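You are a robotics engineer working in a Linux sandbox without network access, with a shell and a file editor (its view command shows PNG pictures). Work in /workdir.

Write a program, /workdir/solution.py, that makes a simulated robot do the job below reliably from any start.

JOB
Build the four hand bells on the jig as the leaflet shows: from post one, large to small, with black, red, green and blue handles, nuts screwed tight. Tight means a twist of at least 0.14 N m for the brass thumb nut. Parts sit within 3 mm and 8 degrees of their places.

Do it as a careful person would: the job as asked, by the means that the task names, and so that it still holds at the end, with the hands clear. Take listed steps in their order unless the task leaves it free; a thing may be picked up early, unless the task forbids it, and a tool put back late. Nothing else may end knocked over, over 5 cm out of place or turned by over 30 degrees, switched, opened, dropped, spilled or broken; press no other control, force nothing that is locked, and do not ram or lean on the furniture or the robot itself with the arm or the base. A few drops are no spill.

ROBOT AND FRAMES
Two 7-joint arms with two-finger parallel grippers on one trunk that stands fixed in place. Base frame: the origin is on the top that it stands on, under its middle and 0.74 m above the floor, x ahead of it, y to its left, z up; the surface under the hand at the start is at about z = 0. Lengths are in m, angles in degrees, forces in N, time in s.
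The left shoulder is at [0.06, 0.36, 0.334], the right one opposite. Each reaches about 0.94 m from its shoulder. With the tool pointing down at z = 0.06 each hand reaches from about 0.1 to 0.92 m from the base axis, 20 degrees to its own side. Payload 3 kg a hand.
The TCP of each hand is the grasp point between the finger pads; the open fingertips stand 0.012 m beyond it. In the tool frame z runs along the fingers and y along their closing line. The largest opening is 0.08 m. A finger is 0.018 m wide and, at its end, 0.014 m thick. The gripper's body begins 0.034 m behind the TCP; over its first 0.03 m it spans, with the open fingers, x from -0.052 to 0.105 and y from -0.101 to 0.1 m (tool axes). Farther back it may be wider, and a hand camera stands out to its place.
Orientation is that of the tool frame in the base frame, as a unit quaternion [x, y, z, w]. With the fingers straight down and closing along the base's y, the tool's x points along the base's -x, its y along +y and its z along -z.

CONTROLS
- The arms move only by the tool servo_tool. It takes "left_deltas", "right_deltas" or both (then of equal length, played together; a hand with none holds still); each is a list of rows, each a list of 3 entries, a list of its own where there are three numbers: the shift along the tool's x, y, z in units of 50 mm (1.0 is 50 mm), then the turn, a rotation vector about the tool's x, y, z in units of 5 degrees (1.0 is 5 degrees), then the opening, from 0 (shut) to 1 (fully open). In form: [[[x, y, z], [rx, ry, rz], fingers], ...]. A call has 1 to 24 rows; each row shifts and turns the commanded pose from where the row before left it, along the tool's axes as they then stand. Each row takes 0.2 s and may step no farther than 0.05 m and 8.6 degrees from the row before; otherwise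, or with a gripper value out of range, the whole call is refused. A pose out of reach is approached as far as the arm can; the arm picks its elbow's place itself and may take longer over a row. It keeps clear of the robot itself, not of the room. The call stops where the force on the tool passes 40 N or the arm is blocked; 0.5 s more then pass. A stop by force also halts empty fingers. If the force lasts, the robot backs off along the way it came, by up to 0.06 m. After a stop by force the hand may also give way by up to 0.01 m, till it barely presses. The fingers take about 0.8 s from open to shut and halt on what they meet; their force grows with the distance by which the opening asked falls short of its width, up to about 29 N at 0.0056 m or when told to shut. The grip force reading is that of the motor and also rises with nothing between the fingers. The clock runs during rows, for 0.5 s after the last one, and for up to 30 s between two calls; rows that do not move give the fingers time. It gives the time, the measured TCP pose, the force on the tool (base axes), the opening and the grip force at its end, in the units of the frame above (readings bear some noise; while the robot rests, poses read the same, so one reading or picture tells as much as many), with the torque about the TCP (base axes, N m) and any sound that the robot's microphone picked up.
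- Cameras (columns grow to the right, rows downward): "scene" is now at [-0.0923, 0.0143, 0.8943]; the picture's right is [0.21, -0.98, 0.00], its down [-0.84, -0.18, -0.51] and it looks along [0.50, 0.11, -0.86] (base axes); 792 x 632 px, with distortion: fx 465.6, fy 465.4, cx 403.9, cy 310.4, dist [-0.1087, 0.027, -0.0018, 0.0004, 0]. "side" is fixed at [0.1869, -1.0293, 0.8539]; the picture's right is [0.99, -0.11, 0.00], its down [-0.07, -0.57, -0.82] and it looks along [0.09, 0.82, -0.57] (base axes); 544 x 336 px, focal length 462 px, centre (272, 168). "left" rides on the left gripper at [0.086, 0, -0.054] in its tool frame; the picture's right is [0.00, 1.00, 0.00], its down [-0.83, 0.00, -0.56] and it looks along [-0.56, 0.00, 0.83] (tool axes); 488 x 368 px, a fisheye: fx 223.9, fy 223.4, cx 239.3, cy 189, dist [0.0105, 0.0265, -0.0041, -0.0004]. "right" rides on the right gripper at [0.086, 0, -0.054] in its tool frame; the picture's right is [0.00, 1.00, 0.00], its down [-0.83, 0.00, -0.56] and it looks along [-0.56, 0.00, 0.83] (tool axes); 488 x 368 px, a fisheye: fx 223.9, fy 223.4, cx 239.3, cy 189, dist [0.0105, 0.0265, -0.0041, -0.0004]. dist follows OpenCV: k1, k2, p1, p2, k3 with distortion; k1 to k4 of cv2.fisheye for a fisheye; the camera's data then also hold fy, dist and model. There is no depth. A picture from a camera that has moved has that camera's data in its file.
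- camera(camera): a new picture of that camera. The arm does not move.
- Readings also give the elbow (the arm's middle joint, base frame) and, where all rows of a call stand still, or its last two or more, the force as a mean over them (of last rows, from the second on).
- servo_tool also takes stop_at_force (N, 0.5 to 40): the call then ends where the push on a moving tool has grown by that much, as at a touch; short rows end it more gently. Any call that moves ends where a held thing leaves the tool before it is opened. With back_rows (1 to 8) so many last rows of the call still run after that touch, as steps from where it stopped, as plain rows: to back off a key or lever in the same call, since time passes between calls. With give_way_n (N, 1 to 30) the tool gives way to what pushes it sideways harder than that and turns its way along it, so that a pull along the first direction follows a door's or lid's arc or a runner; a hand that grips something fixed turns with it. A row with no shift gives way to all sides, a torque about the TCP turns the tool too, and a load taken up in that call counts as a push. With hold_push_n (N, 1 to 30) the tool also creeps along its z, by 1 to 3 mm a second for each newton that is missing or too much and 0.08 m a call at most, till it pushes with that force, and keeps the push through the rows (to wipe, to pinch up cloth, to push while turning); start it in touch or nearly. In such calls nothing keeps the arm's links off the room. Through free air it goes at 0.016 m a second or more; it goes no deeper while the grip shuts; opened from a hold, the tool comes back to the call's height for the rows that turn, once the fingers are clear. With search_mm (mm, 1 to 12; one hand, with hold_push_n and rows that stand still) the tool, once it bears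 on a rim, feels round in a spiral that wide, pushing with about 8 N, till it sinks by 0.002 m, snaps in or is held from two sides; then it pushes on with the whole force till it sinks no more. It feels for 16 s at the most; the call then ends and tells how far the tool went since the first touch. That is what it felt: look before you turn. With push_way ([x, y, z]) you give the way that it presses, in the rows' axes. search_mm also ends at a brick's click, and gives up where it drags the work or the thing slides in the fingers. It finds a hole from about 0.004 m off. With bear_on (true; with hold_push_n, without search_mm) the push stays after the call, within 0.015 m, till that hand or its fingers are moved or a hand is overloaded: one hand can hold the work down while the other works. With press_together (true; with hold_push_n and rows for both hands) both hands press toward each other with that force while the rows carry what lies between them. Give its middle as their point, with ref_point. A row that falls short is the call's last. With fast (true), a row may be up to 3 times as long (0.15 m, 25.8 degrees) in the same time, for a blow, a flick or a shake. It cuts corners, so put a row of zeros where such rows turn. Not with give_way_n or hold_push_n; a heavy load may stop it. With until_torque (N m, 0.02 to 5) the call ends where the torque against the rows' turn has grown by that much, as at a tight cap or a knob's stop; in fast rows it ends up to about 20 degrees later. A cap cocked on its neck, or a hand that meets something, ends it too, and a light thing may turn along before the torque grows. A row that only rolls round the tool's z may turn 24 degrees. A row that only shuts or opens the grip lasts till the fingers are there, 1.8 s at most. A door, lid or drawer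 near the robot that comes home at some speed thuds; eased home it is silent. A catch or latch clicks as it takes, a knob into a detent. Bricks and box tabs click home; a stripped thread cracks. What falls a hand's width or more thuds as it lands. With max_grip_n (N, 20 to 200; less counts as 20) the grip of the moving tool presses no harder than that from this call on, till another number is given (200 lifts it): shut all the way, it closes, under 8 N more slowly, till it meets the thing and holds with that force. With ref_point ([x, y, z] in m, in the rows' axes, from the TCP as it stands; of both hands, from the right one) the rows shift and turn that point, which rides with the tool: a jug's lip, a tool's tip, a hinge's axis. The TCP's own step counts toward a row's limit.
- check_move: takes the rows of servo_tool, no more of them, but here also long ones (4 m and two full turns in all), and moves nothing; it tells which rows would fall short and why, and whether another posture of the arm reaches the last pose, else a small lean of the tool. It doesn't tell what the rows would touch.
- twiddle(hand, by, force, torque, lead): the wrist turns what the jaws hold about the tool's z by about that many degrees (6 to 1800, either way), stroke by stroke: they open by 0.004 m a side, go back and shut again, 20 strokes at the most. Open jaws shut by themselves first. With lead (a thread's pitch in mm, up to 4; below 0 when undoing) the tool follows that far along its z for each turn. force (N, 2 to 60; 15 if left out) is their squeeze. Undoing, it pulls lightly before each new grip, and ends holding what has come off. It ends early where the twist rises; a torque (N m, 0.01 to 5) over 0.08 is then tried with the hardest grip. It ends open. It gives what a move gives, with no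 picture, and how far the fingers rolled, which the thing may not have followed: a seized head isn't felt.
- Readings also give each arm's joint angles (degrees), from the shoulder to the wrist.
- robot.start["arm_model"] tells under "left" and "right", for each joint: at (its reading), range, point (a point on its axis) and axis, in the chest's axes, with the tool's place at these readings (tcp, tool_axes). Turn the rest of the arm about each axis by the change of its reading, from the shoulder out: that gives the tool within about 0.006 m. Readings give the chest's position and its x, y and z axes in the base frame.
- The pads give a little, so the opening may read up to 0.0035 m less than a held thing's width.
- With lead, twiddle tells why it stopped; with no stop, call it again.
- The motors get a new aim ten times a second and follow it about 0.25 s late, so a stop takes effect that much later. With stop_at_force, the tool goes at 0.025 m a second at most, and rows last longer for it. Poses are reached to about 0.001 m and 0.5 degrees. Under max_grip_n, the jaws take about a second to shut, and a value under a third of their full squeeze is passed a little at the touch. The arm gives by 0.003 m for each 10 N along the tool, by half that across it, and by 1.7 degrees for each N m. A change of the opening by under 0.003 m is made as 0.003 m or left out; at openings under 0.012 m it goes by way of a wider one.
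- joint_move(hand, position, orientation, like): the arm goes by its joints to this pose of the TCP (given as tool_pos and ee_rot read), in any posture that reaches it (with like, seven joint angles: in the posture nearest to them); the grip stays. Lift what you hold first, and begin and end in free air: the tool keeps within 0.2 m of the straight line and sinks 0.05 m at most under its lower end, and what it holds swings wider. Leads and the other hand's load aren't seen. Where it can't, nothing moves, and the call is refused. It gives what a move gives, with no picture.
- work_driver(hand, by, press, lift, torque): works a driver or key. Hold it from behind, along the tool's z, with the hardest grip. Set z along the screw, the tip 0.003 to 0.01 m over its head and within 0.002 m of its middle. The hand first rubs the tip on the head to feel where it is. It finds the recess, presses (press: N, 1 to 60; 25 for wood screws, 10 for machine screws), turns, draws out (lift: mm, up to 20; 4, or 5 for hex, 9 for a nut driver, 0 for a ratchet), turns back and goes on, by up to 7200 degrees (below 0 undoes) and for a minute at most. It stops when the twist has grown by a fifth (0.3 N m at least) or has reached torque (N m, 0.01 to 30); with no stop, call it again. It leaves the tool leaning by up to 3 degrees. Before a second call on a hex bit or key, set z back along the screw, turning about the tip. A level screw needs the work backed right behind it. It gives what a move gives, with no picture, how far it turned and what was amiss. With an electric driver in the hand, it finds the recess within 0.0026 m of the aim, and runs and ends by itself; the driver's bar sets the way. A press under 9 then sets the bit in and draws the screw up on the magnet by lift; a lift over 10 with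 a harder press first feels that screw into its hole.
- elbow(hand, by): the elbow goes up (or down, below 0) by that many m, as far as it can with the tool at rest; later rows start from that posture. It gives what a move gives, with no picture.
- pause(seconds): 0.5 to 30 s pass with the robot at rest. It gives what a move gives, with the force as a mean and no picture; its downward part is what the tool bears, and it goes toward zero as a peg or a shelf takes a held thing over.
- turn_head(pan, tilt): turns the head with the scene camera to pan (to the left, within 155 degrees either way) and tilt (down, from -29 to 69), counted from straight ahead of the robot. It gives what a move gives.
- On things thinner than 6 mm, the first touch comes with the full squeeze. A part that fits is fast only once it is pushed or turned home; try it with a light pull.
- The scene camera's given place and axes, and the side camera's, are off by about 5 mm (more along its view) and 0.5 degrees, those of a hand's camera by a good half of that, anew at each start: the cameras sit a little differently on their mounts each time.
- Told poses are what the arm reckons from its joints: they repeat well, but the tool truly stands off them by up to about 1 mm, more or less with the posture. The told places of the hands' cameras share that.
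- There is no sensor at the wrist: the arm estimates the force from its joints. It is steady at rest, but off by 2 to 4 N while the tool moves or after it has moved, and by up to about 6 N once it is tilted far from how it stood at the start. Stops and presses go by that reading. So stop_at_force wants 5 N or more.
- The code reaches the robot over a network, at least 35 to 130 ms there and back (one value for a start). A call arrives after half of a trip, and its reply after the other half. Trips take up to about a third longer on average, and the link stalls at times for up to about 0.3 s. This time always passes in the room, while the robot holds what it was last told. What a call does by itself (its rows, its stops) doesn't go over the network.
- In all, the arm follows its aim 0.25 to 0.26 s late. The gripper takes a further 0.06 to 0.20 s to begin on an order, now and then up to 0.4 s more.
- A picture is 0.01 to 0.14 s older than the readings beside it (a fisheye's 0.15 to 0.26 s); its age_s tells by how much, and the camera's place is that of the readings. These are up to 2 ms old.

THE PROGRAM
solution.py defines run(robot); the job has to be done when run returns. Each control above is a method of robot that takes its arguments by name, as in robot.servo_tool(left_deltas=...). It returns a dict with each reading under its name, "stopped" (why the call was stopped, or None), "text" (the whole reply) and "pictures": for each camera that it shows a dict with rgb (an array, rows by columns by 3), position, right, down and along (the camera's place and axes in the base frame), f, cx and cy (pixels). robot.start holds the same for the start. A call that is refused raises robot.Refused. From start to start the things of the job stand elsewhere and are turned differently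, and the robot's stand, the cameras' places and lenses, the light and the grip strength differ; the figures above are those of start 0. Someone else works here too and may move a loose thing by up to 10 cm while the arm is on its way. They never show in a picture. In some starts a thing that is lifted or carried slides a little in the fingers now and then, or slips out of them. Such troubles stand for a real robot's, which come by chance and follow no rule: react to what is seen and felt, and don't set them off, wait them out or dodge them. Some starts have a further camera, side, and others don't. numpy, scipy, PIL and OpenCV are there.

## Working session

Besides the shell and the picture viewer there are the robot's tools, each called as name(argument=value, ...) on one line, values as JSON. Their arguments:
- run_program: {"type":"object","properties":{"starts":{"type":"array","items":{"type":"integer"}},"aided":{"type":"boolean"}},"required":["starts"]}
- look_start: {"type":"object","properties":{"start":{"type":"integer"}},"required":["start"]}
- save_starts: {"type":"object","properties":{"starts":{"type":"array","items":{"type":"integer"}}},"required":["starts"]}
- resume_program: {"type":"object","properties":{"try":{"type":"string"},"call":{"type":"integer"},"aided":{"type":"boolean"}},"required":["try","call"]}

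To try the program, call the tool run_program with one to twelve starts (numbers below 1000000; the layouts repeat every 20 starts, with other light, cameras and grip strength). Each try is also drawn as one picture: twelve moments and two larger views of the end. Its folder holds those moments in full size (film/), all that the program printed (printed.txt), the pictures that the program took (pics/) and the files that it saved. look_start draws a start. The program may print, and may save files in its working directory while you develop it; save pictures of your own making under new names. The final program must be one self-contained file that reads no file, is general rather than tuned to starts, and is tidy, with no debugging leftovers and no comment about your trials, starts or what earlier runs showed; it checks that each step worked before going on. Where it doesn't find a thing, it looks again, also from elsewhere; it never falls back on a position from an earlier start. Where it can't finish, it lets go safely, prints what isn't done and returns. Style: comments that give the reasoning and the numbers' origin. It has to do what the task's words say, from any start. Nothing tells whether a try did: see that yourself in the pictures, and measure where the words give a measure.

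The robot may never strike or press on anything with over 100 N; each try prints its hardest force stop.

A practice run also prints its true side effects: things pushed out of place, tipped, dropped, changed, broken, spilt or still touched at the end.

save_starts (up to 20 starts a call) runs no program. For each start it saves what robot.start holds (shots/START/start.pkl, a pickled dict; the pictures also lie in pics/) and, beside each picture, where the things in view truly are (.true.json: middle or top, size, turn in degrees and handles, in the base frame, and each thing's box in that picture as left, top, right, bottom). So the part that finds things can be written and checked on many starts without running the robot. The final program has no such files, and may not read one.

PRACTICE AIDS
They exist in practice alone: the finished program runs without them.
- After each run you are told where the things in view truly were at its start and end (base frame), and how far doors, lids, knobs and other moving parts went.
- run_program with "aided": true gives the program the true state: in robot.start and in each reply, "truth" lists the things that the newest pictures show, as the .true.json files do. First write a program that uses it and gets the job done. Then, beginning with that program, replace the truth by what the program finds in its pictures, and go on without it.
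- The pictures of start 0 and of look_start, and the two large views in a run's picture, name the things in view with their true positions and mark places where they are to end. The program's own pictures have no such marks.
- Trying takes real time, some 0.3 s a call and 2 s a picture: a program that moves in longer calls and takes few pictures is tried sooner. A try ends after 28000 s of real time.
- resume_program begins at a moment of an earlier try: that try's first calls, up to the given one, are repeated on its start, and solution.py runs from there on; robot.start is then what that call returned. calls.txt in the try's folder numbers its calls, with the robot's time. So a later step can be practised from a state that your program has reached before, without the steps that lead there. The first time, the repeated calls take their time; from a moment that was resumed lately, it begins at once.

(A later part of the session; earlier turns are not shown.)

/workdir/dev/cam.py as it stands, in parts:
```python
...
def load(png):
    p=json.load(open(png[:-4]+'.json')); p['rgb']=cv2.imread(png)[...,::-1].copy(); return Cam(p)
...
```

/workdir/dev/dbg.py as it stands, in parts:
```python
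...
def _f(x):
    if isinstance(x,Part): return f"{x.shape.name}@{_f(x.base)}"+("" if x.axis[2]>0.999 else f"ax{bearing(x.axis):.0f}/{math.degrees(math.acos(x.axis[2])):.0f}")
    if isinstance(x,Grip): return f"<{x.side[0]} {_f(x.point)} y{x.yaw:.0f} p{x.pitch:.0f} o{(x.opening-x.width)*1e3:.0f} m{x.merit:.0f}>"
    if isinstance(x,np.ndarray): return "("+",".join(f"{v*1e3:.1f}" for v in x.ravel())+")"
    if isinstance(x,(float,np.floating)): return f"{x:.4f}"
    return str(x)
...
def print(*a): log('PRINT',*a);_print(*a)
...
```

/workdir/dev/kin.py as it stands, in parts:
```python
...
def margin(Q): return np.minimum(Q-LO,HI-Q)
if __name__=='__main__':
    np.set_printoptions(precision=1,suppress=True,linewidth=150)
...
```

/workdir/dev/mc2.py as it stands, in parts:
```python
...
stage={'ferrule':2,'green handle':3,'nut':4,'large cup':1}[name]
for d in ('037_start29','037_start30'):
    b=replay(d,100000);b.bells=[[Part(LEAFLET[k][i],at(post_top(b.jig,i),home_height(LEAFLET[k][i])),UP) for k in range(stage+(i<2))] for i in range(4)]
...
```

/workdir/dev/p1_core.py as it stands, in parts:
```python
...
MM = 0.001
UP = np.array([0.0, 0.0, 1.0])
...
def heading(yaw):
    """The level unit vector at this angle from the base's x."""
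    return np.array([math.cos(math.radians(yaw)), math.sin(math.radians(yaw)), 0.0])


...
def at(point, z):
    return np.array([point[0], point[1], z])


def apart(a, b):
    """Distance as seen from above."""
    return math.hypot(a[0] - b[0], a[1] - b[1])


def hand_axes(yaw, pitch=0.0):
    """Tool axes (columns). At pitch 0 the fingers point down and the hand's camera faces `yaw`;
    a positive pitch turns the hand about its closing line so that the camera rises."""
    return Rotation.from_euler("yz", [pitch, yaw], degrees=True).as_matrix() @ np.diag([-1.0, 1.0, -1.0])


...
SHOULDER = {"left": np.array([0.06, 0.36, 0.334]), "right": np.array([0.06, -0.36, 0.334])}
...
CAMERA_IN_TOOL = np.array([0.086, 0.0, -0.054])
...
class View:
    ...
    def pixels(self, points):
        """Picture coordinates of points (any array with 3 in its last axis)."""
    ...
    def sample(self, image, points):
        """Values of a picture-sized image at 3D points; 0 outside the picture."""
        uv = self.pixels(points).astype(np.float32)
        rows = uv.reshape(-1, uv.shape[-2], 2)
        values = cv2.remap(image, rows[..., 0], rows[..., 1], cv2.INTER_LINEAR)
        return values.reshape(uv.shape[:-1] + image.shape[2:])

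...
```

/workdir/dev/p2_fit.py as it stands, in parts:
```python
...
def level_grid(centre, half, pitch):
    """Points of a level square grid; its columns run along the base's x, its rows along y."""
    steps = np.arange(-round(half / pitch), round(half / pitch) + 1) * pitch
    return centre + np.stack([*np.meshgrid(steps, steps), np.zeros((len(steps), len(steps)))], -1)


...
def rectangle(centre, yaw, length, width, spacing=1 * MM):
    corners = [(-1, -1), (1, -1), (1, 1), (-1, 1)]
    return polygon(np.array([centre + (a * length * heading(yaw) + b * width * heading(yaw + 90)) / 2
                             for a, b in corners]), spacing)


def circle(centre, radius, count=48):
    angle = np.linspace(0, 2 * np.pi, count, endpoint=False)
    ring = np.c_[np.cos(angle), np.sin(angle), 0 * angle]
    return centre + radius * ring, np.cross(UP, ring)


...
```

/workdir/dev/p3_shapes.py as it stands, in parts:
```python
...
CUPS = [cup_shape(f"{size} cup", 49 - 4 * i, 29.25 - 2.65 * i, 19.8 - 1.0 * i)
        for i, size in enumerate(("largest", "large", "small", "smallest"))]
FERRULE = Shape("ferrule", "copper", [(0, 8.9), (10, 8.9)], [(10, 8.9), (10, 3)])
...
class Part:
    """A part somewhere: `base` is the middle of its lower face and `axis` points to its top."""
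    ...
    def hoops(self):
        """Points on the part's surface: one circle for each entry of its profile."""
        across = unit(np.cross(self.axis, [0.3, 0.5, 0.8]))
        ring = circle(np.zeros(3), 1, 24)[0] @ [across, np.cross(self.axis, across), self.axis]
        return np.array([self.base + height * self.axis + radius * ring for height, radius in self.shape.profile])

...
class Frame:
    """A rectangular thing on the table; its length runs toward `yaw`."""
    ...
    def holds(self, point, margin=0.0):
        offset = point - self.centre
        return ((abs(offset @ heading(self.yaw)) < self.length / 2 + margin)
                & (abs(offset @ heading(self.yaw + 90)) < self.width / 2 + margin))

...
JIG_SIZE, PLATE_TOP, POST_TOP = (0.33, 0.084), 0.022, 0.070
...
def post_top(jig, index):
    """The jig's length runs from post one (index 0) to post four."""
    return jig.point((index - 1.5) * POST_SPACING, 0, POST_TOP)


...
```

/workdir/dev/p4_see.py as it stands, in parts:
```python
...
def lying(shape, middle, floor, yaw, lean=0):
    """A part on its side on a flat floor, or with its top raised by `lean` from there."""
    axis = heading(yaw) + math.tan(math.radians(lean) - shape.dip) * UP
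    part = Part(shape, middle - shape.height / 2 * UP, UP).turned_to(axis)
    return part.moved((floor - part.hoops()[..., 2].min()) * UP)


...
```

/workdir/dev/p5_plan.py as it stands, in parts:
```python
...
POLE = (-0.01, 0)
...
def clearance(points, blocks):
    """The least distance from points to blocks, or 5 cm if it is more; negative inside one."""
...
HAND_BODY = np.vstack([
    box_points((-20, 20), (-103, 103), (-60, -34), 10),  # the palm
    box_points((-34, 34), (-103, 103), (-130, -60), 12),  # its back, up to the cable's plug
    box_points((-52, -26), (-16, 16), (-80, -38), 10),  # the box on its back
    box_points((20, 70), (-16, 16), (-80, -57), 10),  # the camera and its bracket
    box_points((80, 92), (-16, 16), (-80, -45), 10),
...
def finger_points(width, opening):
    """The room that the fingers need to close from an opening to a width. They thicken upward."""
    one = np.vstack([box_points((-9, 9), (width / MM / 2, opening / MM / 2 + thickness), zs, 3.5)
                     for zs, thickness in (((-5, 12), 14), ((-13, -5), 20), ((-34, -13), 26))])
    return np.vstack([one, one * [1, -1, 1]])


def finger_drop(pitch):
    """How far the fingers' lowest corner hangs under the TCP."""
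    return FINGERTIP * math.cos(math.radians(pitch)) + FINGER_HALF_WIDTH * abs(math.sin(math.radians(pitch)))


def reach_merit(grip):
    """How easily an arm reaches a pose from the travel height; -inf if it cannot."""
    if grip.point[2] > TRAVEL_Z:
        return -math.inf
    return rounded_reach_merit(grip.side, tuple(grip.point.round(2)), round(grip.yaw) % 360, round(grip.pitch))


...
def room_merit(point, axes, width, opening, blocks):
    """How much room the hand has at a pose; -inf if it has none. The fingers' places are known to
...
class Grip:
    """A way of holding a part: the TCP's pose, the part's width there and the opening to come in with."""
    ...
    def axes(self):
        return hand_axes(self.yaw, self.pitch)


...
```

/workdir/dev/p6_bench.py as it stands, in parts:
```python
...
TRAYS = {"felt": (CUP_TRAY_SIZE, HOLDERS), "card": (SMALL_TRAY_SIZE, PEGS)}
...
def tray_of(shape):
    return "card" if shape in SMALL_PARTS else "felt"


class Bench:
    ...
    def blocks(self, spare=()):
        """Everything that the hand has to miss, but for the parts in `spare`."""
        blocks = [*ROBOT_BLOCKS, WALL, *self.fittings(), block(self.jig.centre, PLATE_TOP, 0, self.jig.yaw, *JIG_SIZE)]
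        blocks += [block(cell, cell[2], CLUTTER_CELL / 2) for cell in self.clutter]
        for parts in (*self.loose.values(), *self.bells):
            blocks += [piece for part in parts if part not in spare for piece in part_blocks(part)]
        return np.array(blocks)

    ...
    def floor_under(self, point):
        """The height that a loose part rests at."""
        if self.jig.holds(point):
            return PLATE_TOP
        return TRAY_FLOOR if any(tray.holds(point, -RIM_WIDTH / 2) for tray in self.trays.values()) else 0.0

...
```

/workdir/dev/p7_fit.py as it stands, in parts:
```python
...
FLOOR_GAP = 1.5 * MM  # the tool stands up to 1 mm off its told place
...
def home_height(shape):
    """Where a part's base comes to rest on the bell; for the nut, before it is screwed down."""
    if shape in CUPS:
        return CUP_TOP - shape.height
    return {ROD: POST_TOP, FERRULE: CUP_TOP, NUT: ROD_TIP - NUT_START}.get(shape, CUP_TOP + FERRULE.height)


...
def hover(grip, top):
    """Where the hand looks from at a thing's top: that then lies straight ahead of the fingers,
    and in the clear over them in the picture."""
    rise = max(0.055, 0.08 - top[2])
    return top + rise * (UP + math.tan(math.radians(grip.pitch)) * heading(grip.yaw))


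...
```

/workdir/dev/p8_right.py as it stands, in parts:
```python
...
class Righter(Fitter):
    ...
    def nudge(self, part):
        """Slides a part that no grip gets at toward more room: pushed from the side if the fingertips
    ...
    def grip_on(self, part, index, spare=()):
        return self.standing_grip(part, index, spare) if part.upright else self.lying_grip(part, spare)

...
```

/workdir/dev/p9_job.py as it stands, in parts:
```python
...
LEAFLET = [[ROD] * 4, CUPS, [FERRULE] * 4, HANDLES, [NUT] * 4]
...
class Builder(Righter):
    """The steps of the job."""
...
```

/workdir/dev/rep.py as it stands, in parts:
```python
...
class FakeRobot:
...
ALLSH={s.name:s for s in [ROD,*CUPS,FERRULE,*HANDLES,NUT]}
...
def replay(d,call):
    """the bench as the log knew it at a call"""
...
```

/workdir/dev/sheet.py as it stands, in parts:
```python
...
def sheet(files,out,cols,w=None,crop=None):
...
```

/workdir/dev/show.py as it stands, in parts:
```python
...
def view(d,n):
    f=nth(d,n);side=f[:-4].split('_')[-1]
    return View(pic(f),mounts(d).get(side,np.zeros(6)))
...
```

View /workdir/runs/038_start37/film.png

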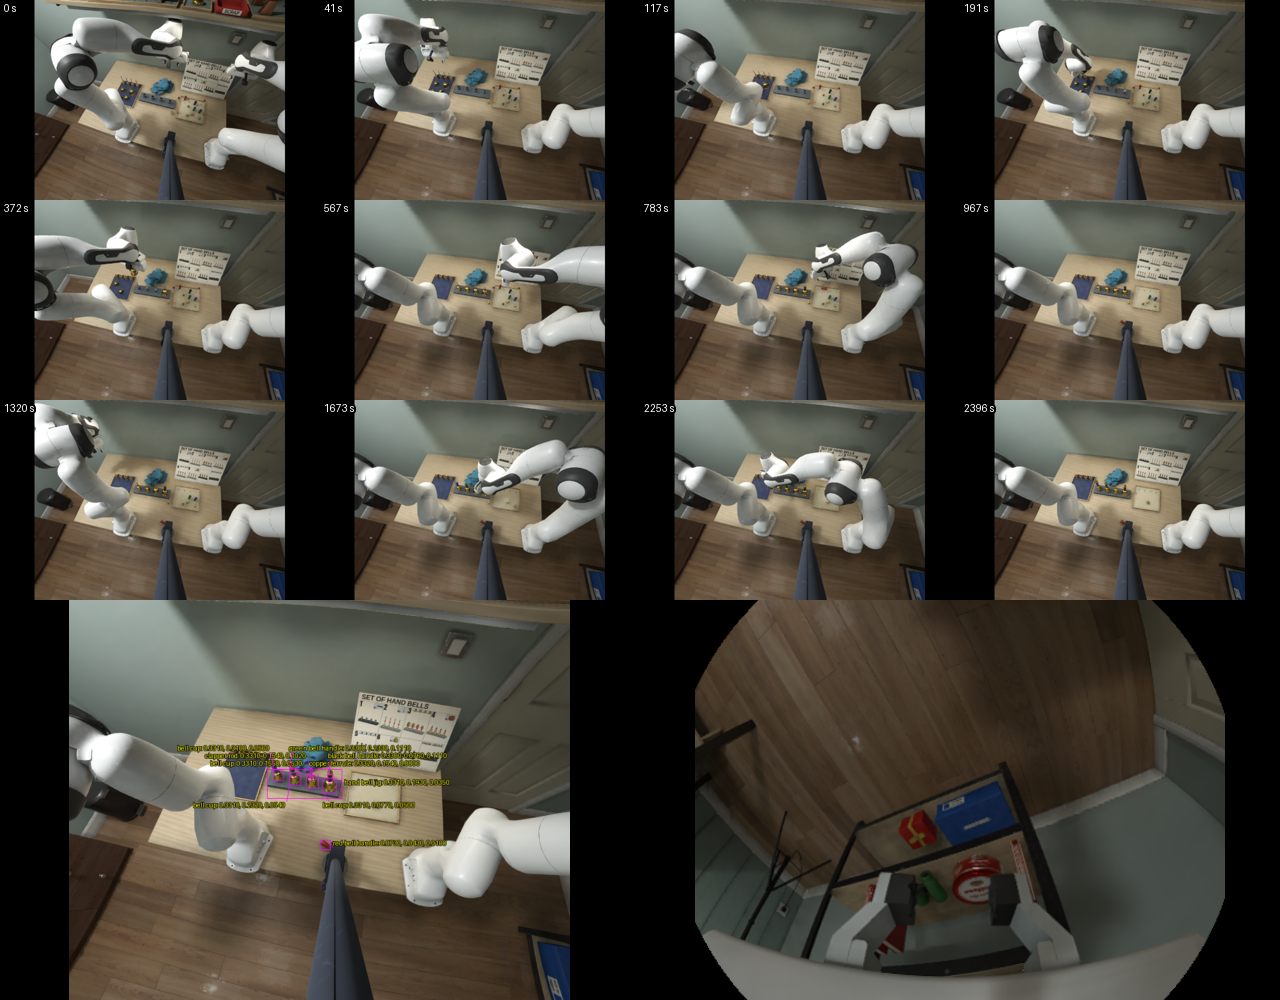

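View /workdir/runs/038_start38/film.png

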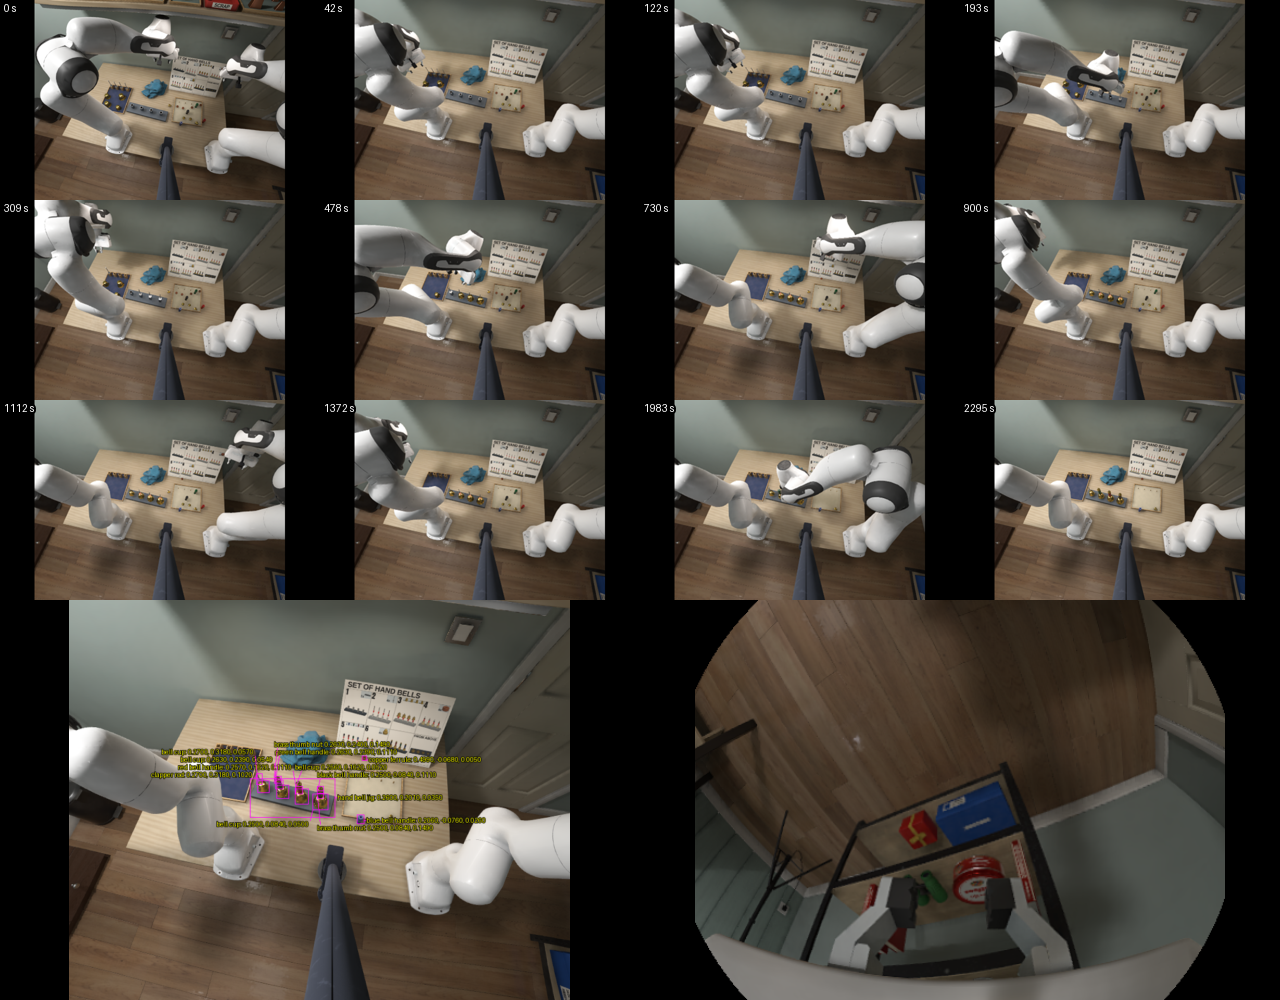

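```bash
cd /workdir/dev
grep -n "def find_clutter" -B6 -A40 p4_see.py; cat > x.py <<'E'
from rep import *
ims=[]
def draw(d,n,b,k=1.6):
    v=view(d,n);im=cv2.resize(bgr(v.rgb),None,fx=k,fy=k,interpolation=cv2.INTER_CUBIC)
    for c in b.clutter:
        if apart(c,v.eye)<0.3:
            u=(v.pixels(at(c,0))*k).round().astype(int);cv2.circle(im,tuple(u),2,(0,0,255),-1)
            if apart(c,v.eye)<0.16: cv2.putText(im,f"{c[2]*100:.0f}",tuple(u+[3,0]),0,0.35,(255,0,0))
    for z,r,c in ((0,0.06,(0,0)),(0.1,0.06,(0,0)),(0.14,0.04,POLE),(0,0.085,SHOULDER['left']),(0,0.085,SHOULDER['right'])):
        for u in (v.pixels(circle(at(c,z),r)[0])*k).round().astype(int): cv2.circle(im,tuple(u),1,(0,255,0),-1)
    for u in (v.pixels(rectangle(np.array([0.02,0,0.11]),0,0.12,0.05,0.005)[0])*k).round().astype(int): cv2.circle(im,tuple(u),1,(0,255,255),-1)
    ims.append(im)
b=replay('038_start37',560);draw('038_start37',88,b);draw('038_start37',89,b)
b=replay('038_start38',520);draw('038_start38',78,b);draw('038_start38',80,b)
sheet(ims,'a.png',2,780)
E
python x.py
```

```text
95-        spots = np.array([circle(frame.point(*place, TRAY_FLOOR + 4 * MM), 1.5 * MM, 8)[0] for place in fittings])
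96-        return np.median(np.mean([view.sample(likeness(view, colour), spots) for view in views], (0, 2)))
97-
98-    return min(tray, tray.reversed(), key=floor_showing), strength
99-
100-
101:def find_clutter(view, fixtures):
102-    """Cells of the table (middle and height) that are covered by something large. One picture tells
103-    no heights, so each patch is taken to rise steeply from its near edge: as high as the leaflet if it
104-    runs on to the wall, else as high as a heaped cloth."""
105-    pitch = 4 * MM
106-    # Nearer than x = 0.38 the robot's own arms fill the head's picture, and beyond 0.7 the wall does.
107-    grid = level_grid(np.array([0.38 + 0.8, 0.15, 0]), 0.8, pitch)[:, :round(0.32 / pitch)]
108-    bare = np.maximum(likeness(view, "wood"), likeness(view, "card") * (view.tint[..., 2] > 0.1))
109-    covered = view.sample(view.clear - bare, grid) > 0.5
110-    for fixture in fixtures:
111-        covered &= ~fixture.holds(grid, 0.015)
112-    # Small parts drop out, and then the gaps that pale paper leaves are filled.
113-    for operation, size in ((cv2.MORPH_CLOSE, 0.012), (cv2.MORPH_OPEN, 0.05), (cv2.MORPH_CLOSE, 0.08)):
114-        covered = cv2.morphologyEx(np.uint8(covered), operation, disc(size / pitch))
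115-    rise = LEAFLET_SLOPE * (np.cumsum(covered, 1) * pitch + CLUTTER_CELL / 2)
116-    heights = np.minimum(rise, np.where(covered[:, -1:], LEAFLET_TOP, CLOTH_TOP)) * covered
117-    # The head sees the leaflet's top up to 0.05 to the side of where it is.
118-    beside = ndimage.maximum_filter1d(heights, round(0.1 / pitch), axis=0)
119-    heights = np.where(beside > CLOTH_TOP, beside, heights)
120-    step = round(CLUTTER_CELL / pitch)
121-    cells = np.dstack([grid[..., :2], heights])[::step, ::step]
122-    return cells[cells[..., 2] > 0]
123-
124-
125-def fit_standing(views, shape, base, reach):
126-    """A part standing near `base`, and the strength of its edges."""
127-    shift, strength = fit_shift([(view, shape.outline(view, base)) for view in views], reach)
128-    return Part(shape, base + shift, UP), strength
129-
130-
131-def silhouette(part, eye, origin, half, pitch):
132-    """The part's mask on the level grid around `origin`, as cast from a camera's place."""
133-    hoops = part.hoops()
134-    flat = eye + (hoops - eye) * (eye[2] - origin[2]) / (eye[2] - hoops[..., 2:])
135-    cells = ((flat - origin)[..., :2] / pitch + half) * 16
136-    mask = np.zeros((2 * half + 1, 2 * half + 1), np.uint8)
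137-    for pair in zip(cells, cells[1:]):
138-        cv2.fillConvexPoly(mask, cv2.convexHull(np.vstack(pair).round().astype(np.int32)), 1, shift=4)
139-    return mask.astype(np.float32)
140-
141-
```

View /workdir/dev/a.png

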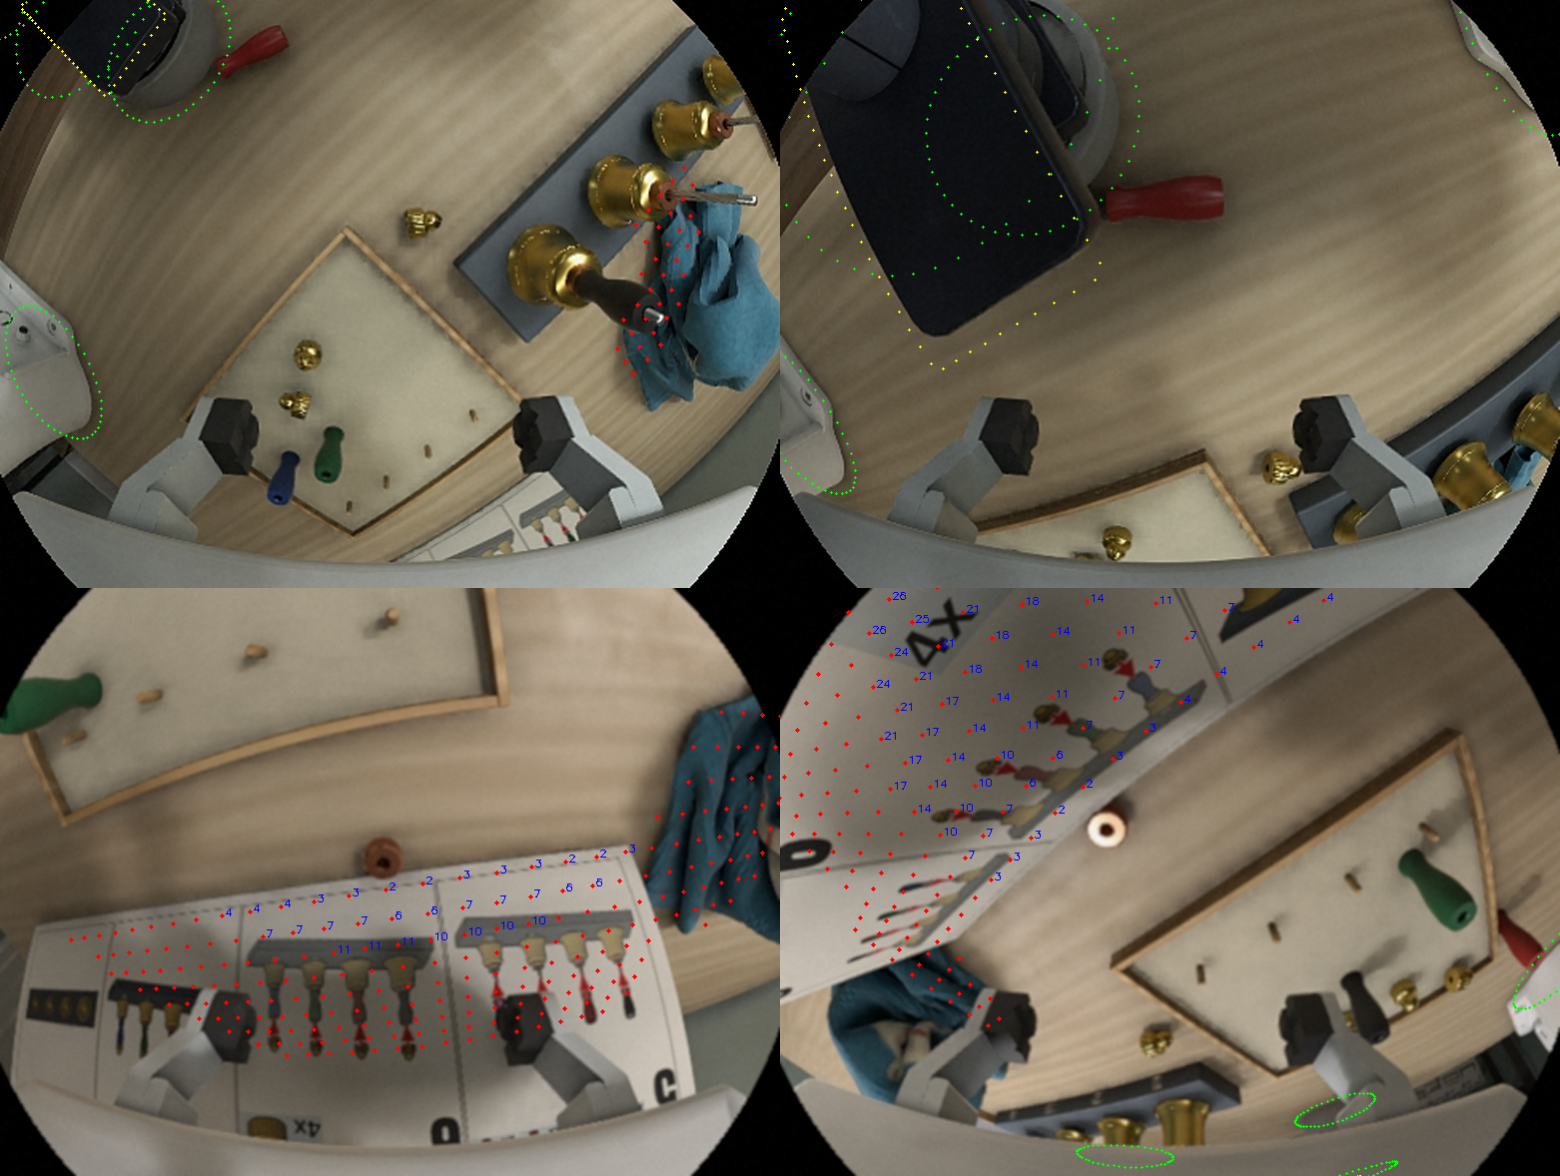

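```bash
cd /workdir/dev; grep -n "^CLUTTER_CELL\|^LEAFLET_SLOPE\|CLOTH_TOP\|^STAND_FRONT\|^RIM_\|^TRAY_FLOOR\|PLATE_TOP =" -B1 p3_shapes.py p4_see.py | head -30; cat > x.py <<'E'
from rep import *
b=replay('038_start38',520)
part=Part(FERRULE,np.array([.497,-.067,0]),UP);blocks=b.blocks([p for ps in b.loose.values() for p in ps if p.shape is FERRULE])
w=0.0178
for yaw in (0,15,345,165,180,195):
  for pitch in (0,15,30,45,-15,-25):
    s=''
    for shift in (0,3,6):
        pt=part.base+(finger_drop(pitch)+FLOOR_GAP)*UP+shift*MM*heading(180);ax=hand_axes(yaw,pitch)
        f=clearance(pt+finger_points(w,w+.008)@ax.T,blocks);body=pt+HAND_BODY@ax.T
        s+=f" | f{f*1e3:5.1f} b{clearance(body,blocks)*1e3:5.1f} z{body[:,2].min()*1e3:3.0f}"
    g=Grip('right',pt,yaw,pitch,w,w+.008)
    ab=hover(g,part.top);sight=np.linspace(part.top,ab+g.axes@CAMERA_IN_TOOL,20)
    print(yaw,pitch,s,f"reach {reach_merit(g):.0f} {reach_merit(replace(g,side='left')):.0f} sight {clearance(sight[1:],blocks)*1e3:.0f} hov {room_merit(ab,ax,w,w+.008,blocks):.0f}")
E
python x.py
```

```text
p3_shapes.py-152-CUP_TRAY_SIZE, SMALL_TRAY_SIZE = (0.257, 0.218), (0.220, 0.234)
p3_shapes.py:153:TRAY_FLOOR, RIM_TOP, RIM_WIDTH = 0.006, 0.0145, 0.005
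--
p3_shapes.py-155-PEGS, PEG_TOP = [(0.068, (i - 1.5) * 0.051) for i in range(4)], 0.021
p3_shapes.py:156:LEAFLET_SLOPE, LEAFLET_TOP, CLOTH_TOP = 1.75, 0.265, 0.1
p3_shapes.py:157:STAND_FRONT = 0.1  # how far ahead the foot of the head's pole reaches
--
p4_see.py-2-
p4_see.py:3:CLUTTER_CELL = 0.02
--
p4_see.py-115-    rise = LEAFLET_SLOPE * (np.cumsum(covered, 1) * pitch + CLUTTER_CELL / 2)
p4_see.py:116:    heights = np.minimum(rise, np.where(covered[:, -1:], LEAFLET_TOP, CLOTH_TOP)) * covered
--
p4_see.py-118-    beside = ndimage.maximum_filter1d(heights, round(0.1 / pitch), axis=0)
p4_see.py:119:    heights = np.where(beside > CLOTH_TOP, beside, heights)
0 0  | f  4.0 b -8.0 z 48 | f  7.0 b -7.2 z 48 | f 10.0 b -6.8 z 48 reach 25 25 sight 18 hov 59
0 15  | f  0.1 b -8.9 z 39 | f  2.2 b -8.8 z 39 | f  4.3 b -9.0 z 39 reach 25 25 sight 16 hov -inf
0 30  | f -3.0 b-10.0 z 23 | f -1.8 b -9.3 z 23 | f  0.7 b -9.6 z 23 reach 25 25 sight 14 hov -inf
0 45  | f -7.4 b-10.0 z  6 | f -4.9 b -9.7 z  6 | f -3.9 b -9.5 z  6 reach 25 25 sight 8 hov -inf
0 -15  | f  1.2 b -0.9 z 35 | f  4.2 b -0.9 z 35 | f  7.2 b  1.1 z 35 reach 25 25 sight 19 hov 80
0 -25  | f -0.2 b  3.4 z 18 | f  2.8 b  2.5 z 18 | f  5.8 b  3.1 z 18 reach 13 25 sight 20 hov 80
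15 0  | f -2.7 b -8.1 z 48 | f  0.2 b -8.0 z 48 | f  2.8 b -6.8 z 48 reach 25 25 sight 17 hov 58
15 15  | f -5.7 b -9.2 z 39 | f -2.9 b -9.2 z 39 | f -0.9 b -9.3 z 39 reach 25 25 sight 16 hov -inf
15 30  | f -7.9 b -9.9 z 23 | f -5.3 b -9.7 z 23 | f -3.9 b -9.6 z 23 reach 25 25 sight 14 hov -inf
15 45  | f -9.0 b -9.6 z  6 | f -8.9 b -9.7 z  6 | f -7.4 b -9.9 z  6 reach 25 25 sight 9 hov -inf
15 -15  | f -5.4 b -1.2 z 35 | f -2.4 b  1.1 z 35 | f  0.6 b  3.7 z 35 reach 25 25 sight 19 hov 80
15 -25  | f -6.7 b  3.5 z 18 | f -3.7 b  2.5 z 18 | f -0.7 b  1.0 z 18 reach 10 25 sight 20 hov 80
345 0  | f -5.0 b -8.0 z 48 | f -2.6 b -7.9 z 48 | f  0.4 b -8.0 z 48 reach 25 25 sight 18 hov 59
345 15  | f -5.9 b -9.0 z 39 | f -5.0 b -8.2 z 39 | f -2.5 b -8.7 z 39 reach 25 25 sight 16 hov -inf
345 30  | f -6.8 b -9.5 z 23 | f -6.2 b -9.6 z 23 | f -5.0 b -9.5 z 23 reach 25 25 sight 14 hov -inf
345 45  | f -7.1 b -9.8 z  6 | f -6.4 b -9.3 z  6 | f -5.6 b -9.7 z  6 reach 25 25 sight 8 hov -inf
345 -15  | f -3.8 b -3.8 z 35 | f -1.1 b -0.8 z 35 | f  1.8 b  2.2 z 35 reach 25 25 sight 19 hov 80
345 -25  | f -5.2 b  2.5 z 18 | f -2.5 b  0.2 z 18 | f  0.4 b  0.2 z 18 reach 22 24 sight 20 hov 80
165 0  | f -5.0 b -9.3 z 48 | f -2.6 b -7.3 z 48 | f  0.4 b -9.2 z 48 reach 25 25 sight -9 hov -inf
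165 15  | f -3.8 b -9.2 z 39 | f -1.1 b -7.9 z 39 | f  1.8 b -8.8 z 39 reach 25 25 sight 8 hov 65
165 30  | f -5.7 b -4.8 z 23 | f -3.0 b -2.4 z 23 | f -0.2 b  0.3 z 23 reach 18 16 sight 12 hov 80
165 45  | f -6.7 b -2.1 z  6 | f -4.1 b -2.1 z  6 | f -1.2 b -1.9 z  6 reach -inf -2 sight 16 hov 80
165 -15  | f -5.9 b -9.2 z 35 | f -5.0 b -9.9 z 35 | f -2.5 b -8.9 z 35 reach 25 25 sight -9 hov -inf
165 -25  | f -7.0 b -9.6 z 18 | f -6.0 b -9.2 z 18 | f -4.2 b -9.4 z 18 reach 25 25 sight -8 hov -inf
180 0  | f  4.0 b -7.8 z 48 | f  7.0 b -9.0 z 48 | f 10.0 b -8.6 z 48 reach 25 25 sight -7 hov -inf
180 15  | f  1.2 b -9.0 z 39 | f  4.2 b -9.0 z 39 | f  7.2 b -9.0 z 39 reach 25 25 sight 8 hov 69
180 30  | f -0.8 b -3.4 z 23 | f  2.2 b -0.7 z 23 | f  5.2 b  1.9 z 23 reach 7 25 sight 12 hov 80
180 45  | f -1.8 b -0.1 z  6 | f  1.2 b -1.9 z  6 | f  4.2 b -0.0 z  6 reach -inf 14 sight 16 hov 80
180 -15  | f  0.1 b -9.0 z 35 | f  2.2 b -8.9 z 35 | f  4.3 b -9.0 z 35 reach 25 25 sight -7 hov -inf
180 -25  | f -2.1 b -9.9 z 18 | f -0.6 b-10.0 z 18 | f  2.2 b -9.1 z 18 reach 25 25 sight -7 hov -inf
195 0  | f -2.7 b -8.1 z 48 | f  0.2 b -8.0 z 48 | f  2.8 b -8.2 z 48 reach 25 25 sight -4 hov -inf
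195 15  | f -5.4 b -9.6 z 39 | f -2.4 b -7.4 z 39 | f  0.6 b -8.5 z 39 reach 25 25 sight 8 hov 65
195 30  | f -7.2 b -5.7 z 23 | f -4.3 b -3.0 z 23 | f -1.3 b -0.1 z 23 reach -inf 25 sight 12 hov 80
195 45  | f -8.1 b -2.1 z  6 | f -5.2 b -2.1 z  6 | f -2.3 b -1.9 z  6 reach -inf 25 sight 16 hov 80
195 -15  | f -5.7 b -9.0 z 35 | f -2.9 b -9.2 z 35 | f -0.9 b -9.3 z 35 reach 25 25 sight -8 hov -inf
195 -25  | f -7.3 b -9.4 z 18 | f -4.5 b -9.6 z 18 | f -3.0 b -9.7 z 18 reach 25 25 sight -8 hov -inf
```

```bash
cd /workdir/dev; cat > mc3.py <<'E'
"""usage: mc3.py tag shape n [only-failures-of tag]: parts that rolled away from the carrying path"""
from rep import *
import time,sys
exec(open("dbg.py").read().split("_N=")[0])
def log(*a): pass
class Stop(Exception): pass
def can_nudge(b,p):
    def take(side): raise Stop
    b.take=take
    try: return b.nudge(p)
    except Stop: return True
RUNS=('037_start29','037_start30','038_start35','038_start37','038_start38')
def benches():
    if not os.path.exists('benches.pkl'):
        B={}
        for d in RUNS:
            b=replay(d,200);B[d]=dict(jig=(b.jig.centre,b.jig.yaw),trays={c:(t.centre,t.yaw) for c,t in b.trays.items()},clutter=b.clutter)
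        pickle.dump(B,open('benches.pkl','wb'))
    return pickle.load(open('benches.pkl','rb'))
def bench(S,shape):
    b=Builder(FakeRobot());b.jig=Frame(*S['jig'],*JIG_SIZE);b.trays={c:Frame(*t,*TRAYS[c][0]) for c,t in S['trays'].items()};b.clutter=S['clutter']
    stage=[k for k,r in enumerate(LEAFLET) if shape in r][0]
    b.bells=[[Part(LEAFLET[k][i],at(post_top(b.jig,i),home_height(LEAFLET[k][i])),UP) for k in range(stage+(i<2))] for i in range(4)]
    return b
def cases(shape,n):
    f=f'cases_{shape.name[-3:]}.pkl'
    if os.path.exists(f): return pickle.load(open(f,'rb'))[:n]
    rng=np.random.default_rng(3);out=[];B=benches()
    while len(out)<200:
        d=RUNS[len(out)%len(RUNS)];b=bench(B[d],shape);blocks=b.blocks()
        fits=lambda p:clearance(p.hoops().reshape(-1,3),blocks)>0
        a=b.trays[tray_of(shape)].centre+at(rng.uniform(-.11,.11,2),0);e=post_top(b.jig,rng.integers(4))
        c=at(a+(e-a)*rng.uniform(0,0.8),0)+at(rng.normal(0,0.05,2),0);yaw=rng.uniform(0,360)
        stands=rng.random()<(0.35 if shape is FERRULE else 0.4 if shape in CUPS else 0)
        mk=lambda c:Part(shape,at(c,b.floor_under(c)+3e-4),UP) if stands else lying(shape,c,b.floor_under(c)+3e-4,yaw)
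        p=mk(c)
        if not fits(p): continue
        w=0.002*heading(yaw+90+rng.normal(0,20))
        for _ in range(int(rng.exponential(0.15)/0.002)):
            q=mk(c+w)
            if not fits(q): break
            p,c=q,c+w
        if -0.04<c[0]<0.72 and -0.44<c[1]<0.82: out.append((d,p.base-3e-4*UP,p.axis))
    pickle.dump(out,open(f,'wb'));return out[:n]
def where(b,p):
    m=p.middle
    if b.jig.holds(m): return 'plate'
    if any(t.holds(m) for t in b.trays.values()): return 'tray'
    if np.linalg.norm(b.clutter[:,:2]-m[:2],axis=1).min()<0.06: return 'clutter'
    if b.jig.holds(m,0.05): return 'jig'
    if apart(m,POLE)<0.17: return 'pole'
    if min(apart(m,s) for s in SHOULDER.values())<0.2: return 'base'
    return 'open'
if __name__=='__main__':
    tag,shape,n=sys.argv[1],ALLSH[sys.argv[2]],int(sys.argv[3]);B=benches();key=shape.name[-3:]
    old=pickle.load(open(f'mc_{sys.argv[4]}_{key}.pkl','rb')) if len(sys.argv)>4 else None
    R=[];t=time.time()
    for i,(d,base,axis) in enumerate(cases(shape,n)):
        b=bench(B[d],shape);p=Part(shape,base,axis)
        if old and old[i][1] in('grip',): R.append(old[i]);continue
        r='grip' if b.grip_on(p,2) else 'nudge' if can_nudge(b,p) else 'none'
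        R.append((where(b,p),r,f"{i} {d[-2:]} {_f(p)}"))
    pickle.dump(R,open(f'mc_{tag}_{key}.pkl','wb'))
    print(shape.name,f"{time.time()-t:.0f}s",' '.join(f"{w}:{[sum(r[:2]==(w,k) for r in R) for k in('grip','nudge','none')]}" for w in sorted({r[0] for r in R})))
E
export OMP_NUM_THREADS=1; python -c "
from mc3 import *
benches()"; (for s in ferrule "large cup"; do python mc3.py a "$s" 100; done > o1.txt 2>&1 & for s in nut "green handle"; do python mc3.py a "$s" 100; done > o2.txt 2>&1; wait); cat o1.txt o2.txt
```

```text
ferrule 202s base:[1, 0, 0] clutter:[4, 1, 4] jig:[17, 0, 3] open:[11, 2, 0] plate:[7, 2, 1] pole:[1, 0, 2] tray:[40, 4, 0]
large cup 179s base:[0, 0, 1] clutter:[3, 4, 0] jig:[9, 3, 0] open:[13, 0, 1] plate:[7, 1, 0] tray:[57, 1, 0]
nut 321s clutter:[0, 1, 6] jig:[14, 0, 1] open:[11, 1, 0] plate:[8, 1, 1] pole:[3, 0, 0] tray:[49, 4, 0]
green handle 236s base:[1, 0, 3] clutter:[2, 1, 3] jig:[13, 3, 2] open:[11, 2, 0] plate:[2, 3, 0] pole:[2, 0, 0] tray:[49, 3, 0]
```

```bash
cd /workdir/dev; cat > ls3.py <<'E'
import pickle,sys,glob
for f in sorted(glob.glob(f'mc_{sys.argv[1]}_*.pkl')):
    for r in pickle.load(open(f,'rb')):
        if r[1] in sys.argv[2:]: print(*r)
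E
python ls3.py a none; cat > x.py <<'E'
from mc3 import *
B=benches();ims=[]
for d in RUNS:
    v=view(d,1);G=level_grid(np.array([.36,.2,0]),.4,.001)[:, :, :]
    G=level_grid(np.array([.4,.15,0]),.62,.002)
    im=bgr(v.sample(v.rgb,G))[:, 100:500].copy()
    P=lambda p:(int((p[0]+.02)/.002),int((p[1]+.47)/.002))
    for c in B[d]['clutter']: cv2.circle(im,P(c),1,(0,0,255) if c[2]>0.1 else (0,255,255),-1)
    for k in ('ule','nut','dle','cup'):
        for r,c in zip(pickle.load(open(f'mc_a_{k}.pkl','rb')),pickle.load(open(f'cases_{k}.pkl','rb'))):
            if c[0]==d and r[1]=='none': cv2.circle(im,P(c[1]),4,(255,0,255),-1)
    ims.append(cv2.flip(cv2.rotate(im,cv2.ROTATE_90_COUNTERCLOCKWISE),1))
sheet(ims,'a.png',2,620)
E
python x.py
```

```text
open none 19 38 large cup@(644.4,621.3,26.0)ax-45/102
base none 43 37 large cup@(215.2,358.3,0.0)
clutter none 13 37 green handle@(405.5,57.9,8.7)ax117/88
base none 36 30 green handle@(7.6,-258.3,8.7)ax148/88
clutter none 53 37 green handle@(425.0,123.3,8.7)ax-118/88
jig none 56 30 green handle@(82.2,166.0,8.7)ax9/88
base none 59 38 green handle@(57.4,250.6,8.7)ax27/88
clutter none 64 38 green handle@(372.3,157.4,8.7)ax15/88
jig none 80 29 green handle@(361.8,96.2,8.7)ax107/88
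base none 85 29 green handle@(197.1,-334.7,8.7)ax162/88
jig none 13 37 nut@(389.4,69.4,10.4)ax117/90
clutter none 60 29 nut@(407.2,155.0,10.3)ax-25/90
clutter none 65 29 nut@(523.5,51.5,10.4)ax-136/90
clutter none 66 30 nut@(461.0,-10.2,10.4)ax-118/90
clutter none 73 37 nut@(384.5,87.0,10.4)ax78/90
clutter none 83 37 nut@(404.6,85.5,10.4)ax-113/90
plate none 88 37 nut@(373.7,126.9,32.4)ax-96/90
clutter none 92 35 nut@(489.4,-24.9,10.4)ax-62/90
clutter none 13 37 ferrule@(474.8,71.0,0.0)
plate none 30 29 ferrule@(277.9,105.3,30.9)ax-103/90
jig none 39 38 ferrule@(312.5,216.4,0.0)
clutter none 47 35 ferrule@(550.2,-50.2,8.9)ax-63/90
pole none 52 35 ferrule@(36.6,-70.2,8.9)ax98/90
jig none 72 35 ferrule@(312.3,-63.8,0.0)
clutter none 74 38 ferrule@(371.9,191.6,8.9)ax-14/90
jig none 79 38 ferrule@(310.4,144.5,8.9)ax134/90
pole none 87 35 ferrule@(49.4,-49.4,0.0)
clutter none 93 37 ferrule@(500.0,-313.2,0.0)
```

View /workdir/dev/a.png

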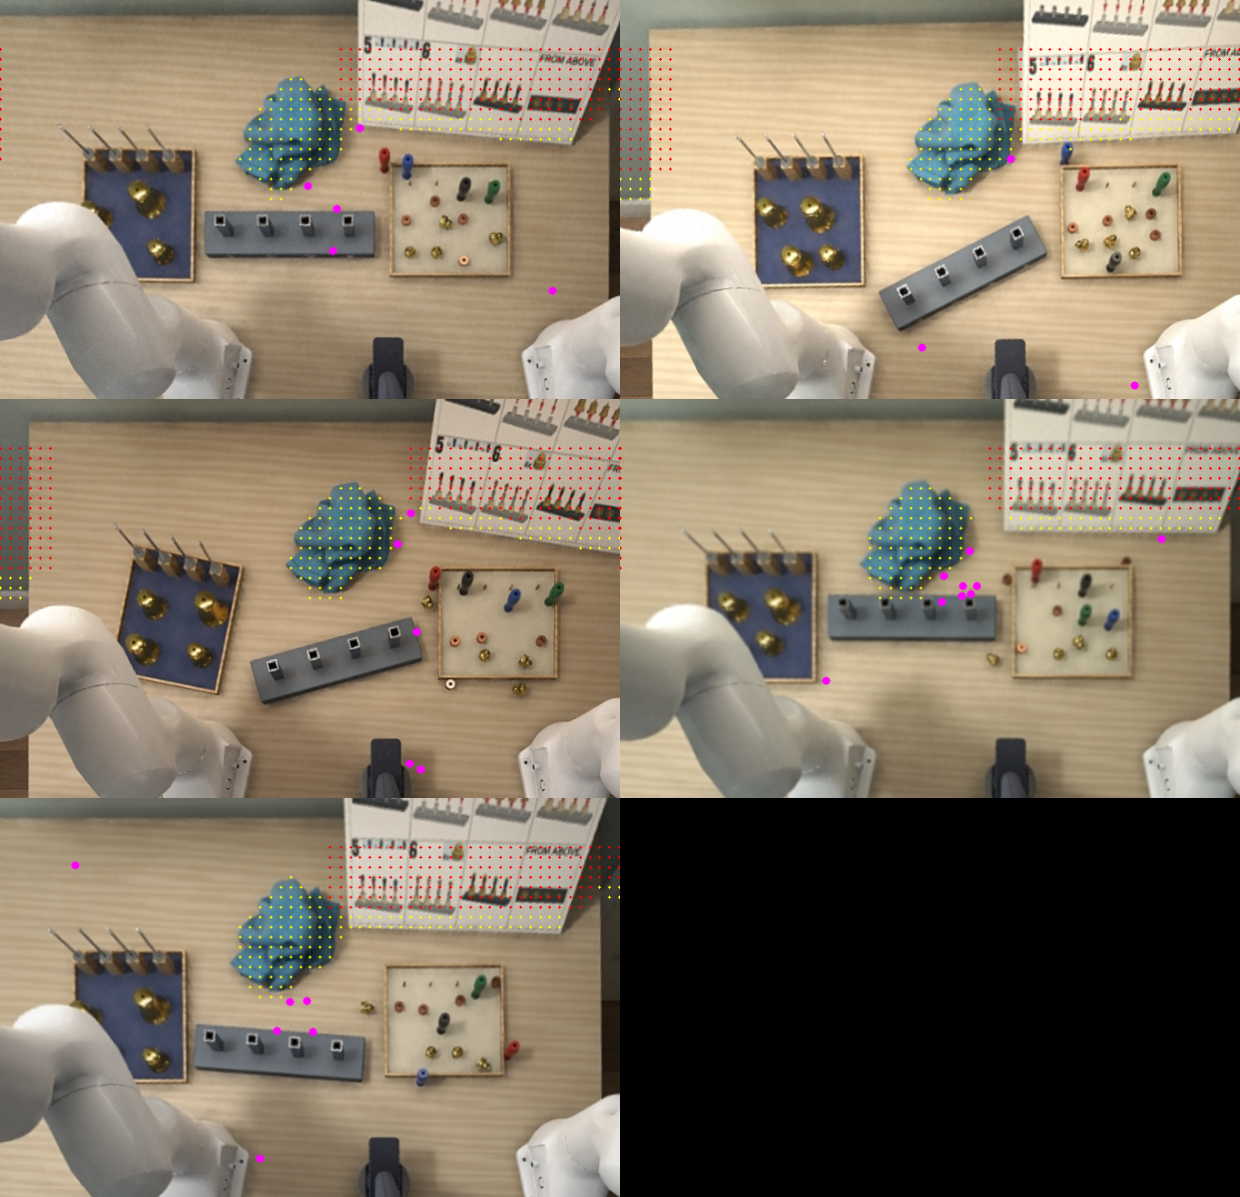

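```bash
cd /workdir/dev; cat > x.py <<'E'
from mc3 import *
ims=[]
for d,rng_ in (('038_start38',range(82,109)),('038_start37',range(86,114)),('037_start30',range(118,148))):
    V=[view(d,n) for n in rng_]
    G=level_grid(np.array([.55,.05,0]),.27,.003)[:, 35:150]
    C=[];Z=np.arange(0,0.2,0.004)
    for z in Z:
        P=G+z*UP;S=[];W=[]
        for v in V:
            g=np.log(v.rgb.mean(2)+10).astype(np.float32);g=g-cv2.GaussianBlur(g,(0,0),5)
            S.append(v.sample(g,P));W.append(v.sample(v.clear,P)*(np.linalg.norm((P-v.eye)[...,:2],axis=-1)<0.2))
        S,W=np.array(S),np.array(W);m=(S*W).sum(0)/(W.sum(0)+1e-6)
        num=cv2.GaussianBlur((m**2*W.sum(0)-(S**2*W).sum(0)/(W.sum(0)+1e-6)).astype(np.float32),(0,0),2.5);den=cv2.GaussianBlur(((S**2*W).sum(0)*(1-1/(W.sum(0)+1e-6))).astype(np.float32),(0,0),2.5)
        C.append(np.where(W.sum(0)>2.5,num/(den+1e-3),-1))
    H=Z[np.argmax(C,0)];q=np.max(C,0)
    im=cv2.applyColorMap(np.uint8(np.clip(H/0.12,0,1)*255),cv2.COLORMAP_JET);im[q<0.2]//=4
    im=cv2.resize(im,None,fx=4,fy=4,interpolation=0)
    for c in benches()[d]['clutter']:
        u=((c[:2]-G[0,0,:2])/.003*4).astype(int);cv2.putText(im,f"{c[2]*100:.0f}",(int(u[0])-5,int(u[1])+3),0,0.3,(255,255,255))
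    ims.append(im)
    j=int(round((-0.12-G[0,0,1])/.003));print(d,'leaflet x,z',[(round(G[j,i,0]*1e3),round(H[j,i]*1e3)) for i in range(30,90,5)])
bar=cv2.applyColorMap(np.uint8(np.linspace(255,0,ims[0].shape[0]))[:,None].repeat(20,1),cv2.COLORMAP_JET)
cv2.imwrite('a.png',np.hstack(ims+[bar]))
E
python x.py
```

```text
038_start38 leaflet x,z [(475, 4), (490, 8), (505, 8), (520, 28), (535, 56), (550, 76), (565, 108), (580, 44), (595, 64), (610, 0), (625, 0), (640, 0)]
038_start37 leaflet x,z [(475, 4), (490, 4), (505, 8), (520, 28), (535, 60), (550, 0), (565, 12), (580, 0), (595, 0), (610, 0), (625, 0), (640, 0)]
037_start30 leaflet x,z [(475, 40), (490, 36), (505, 28), (520, 68), (535, 72), (550, 20), (565, 20), (580, 80), (595, 0), (610, 0), (625, 0), (640, 0)]
```

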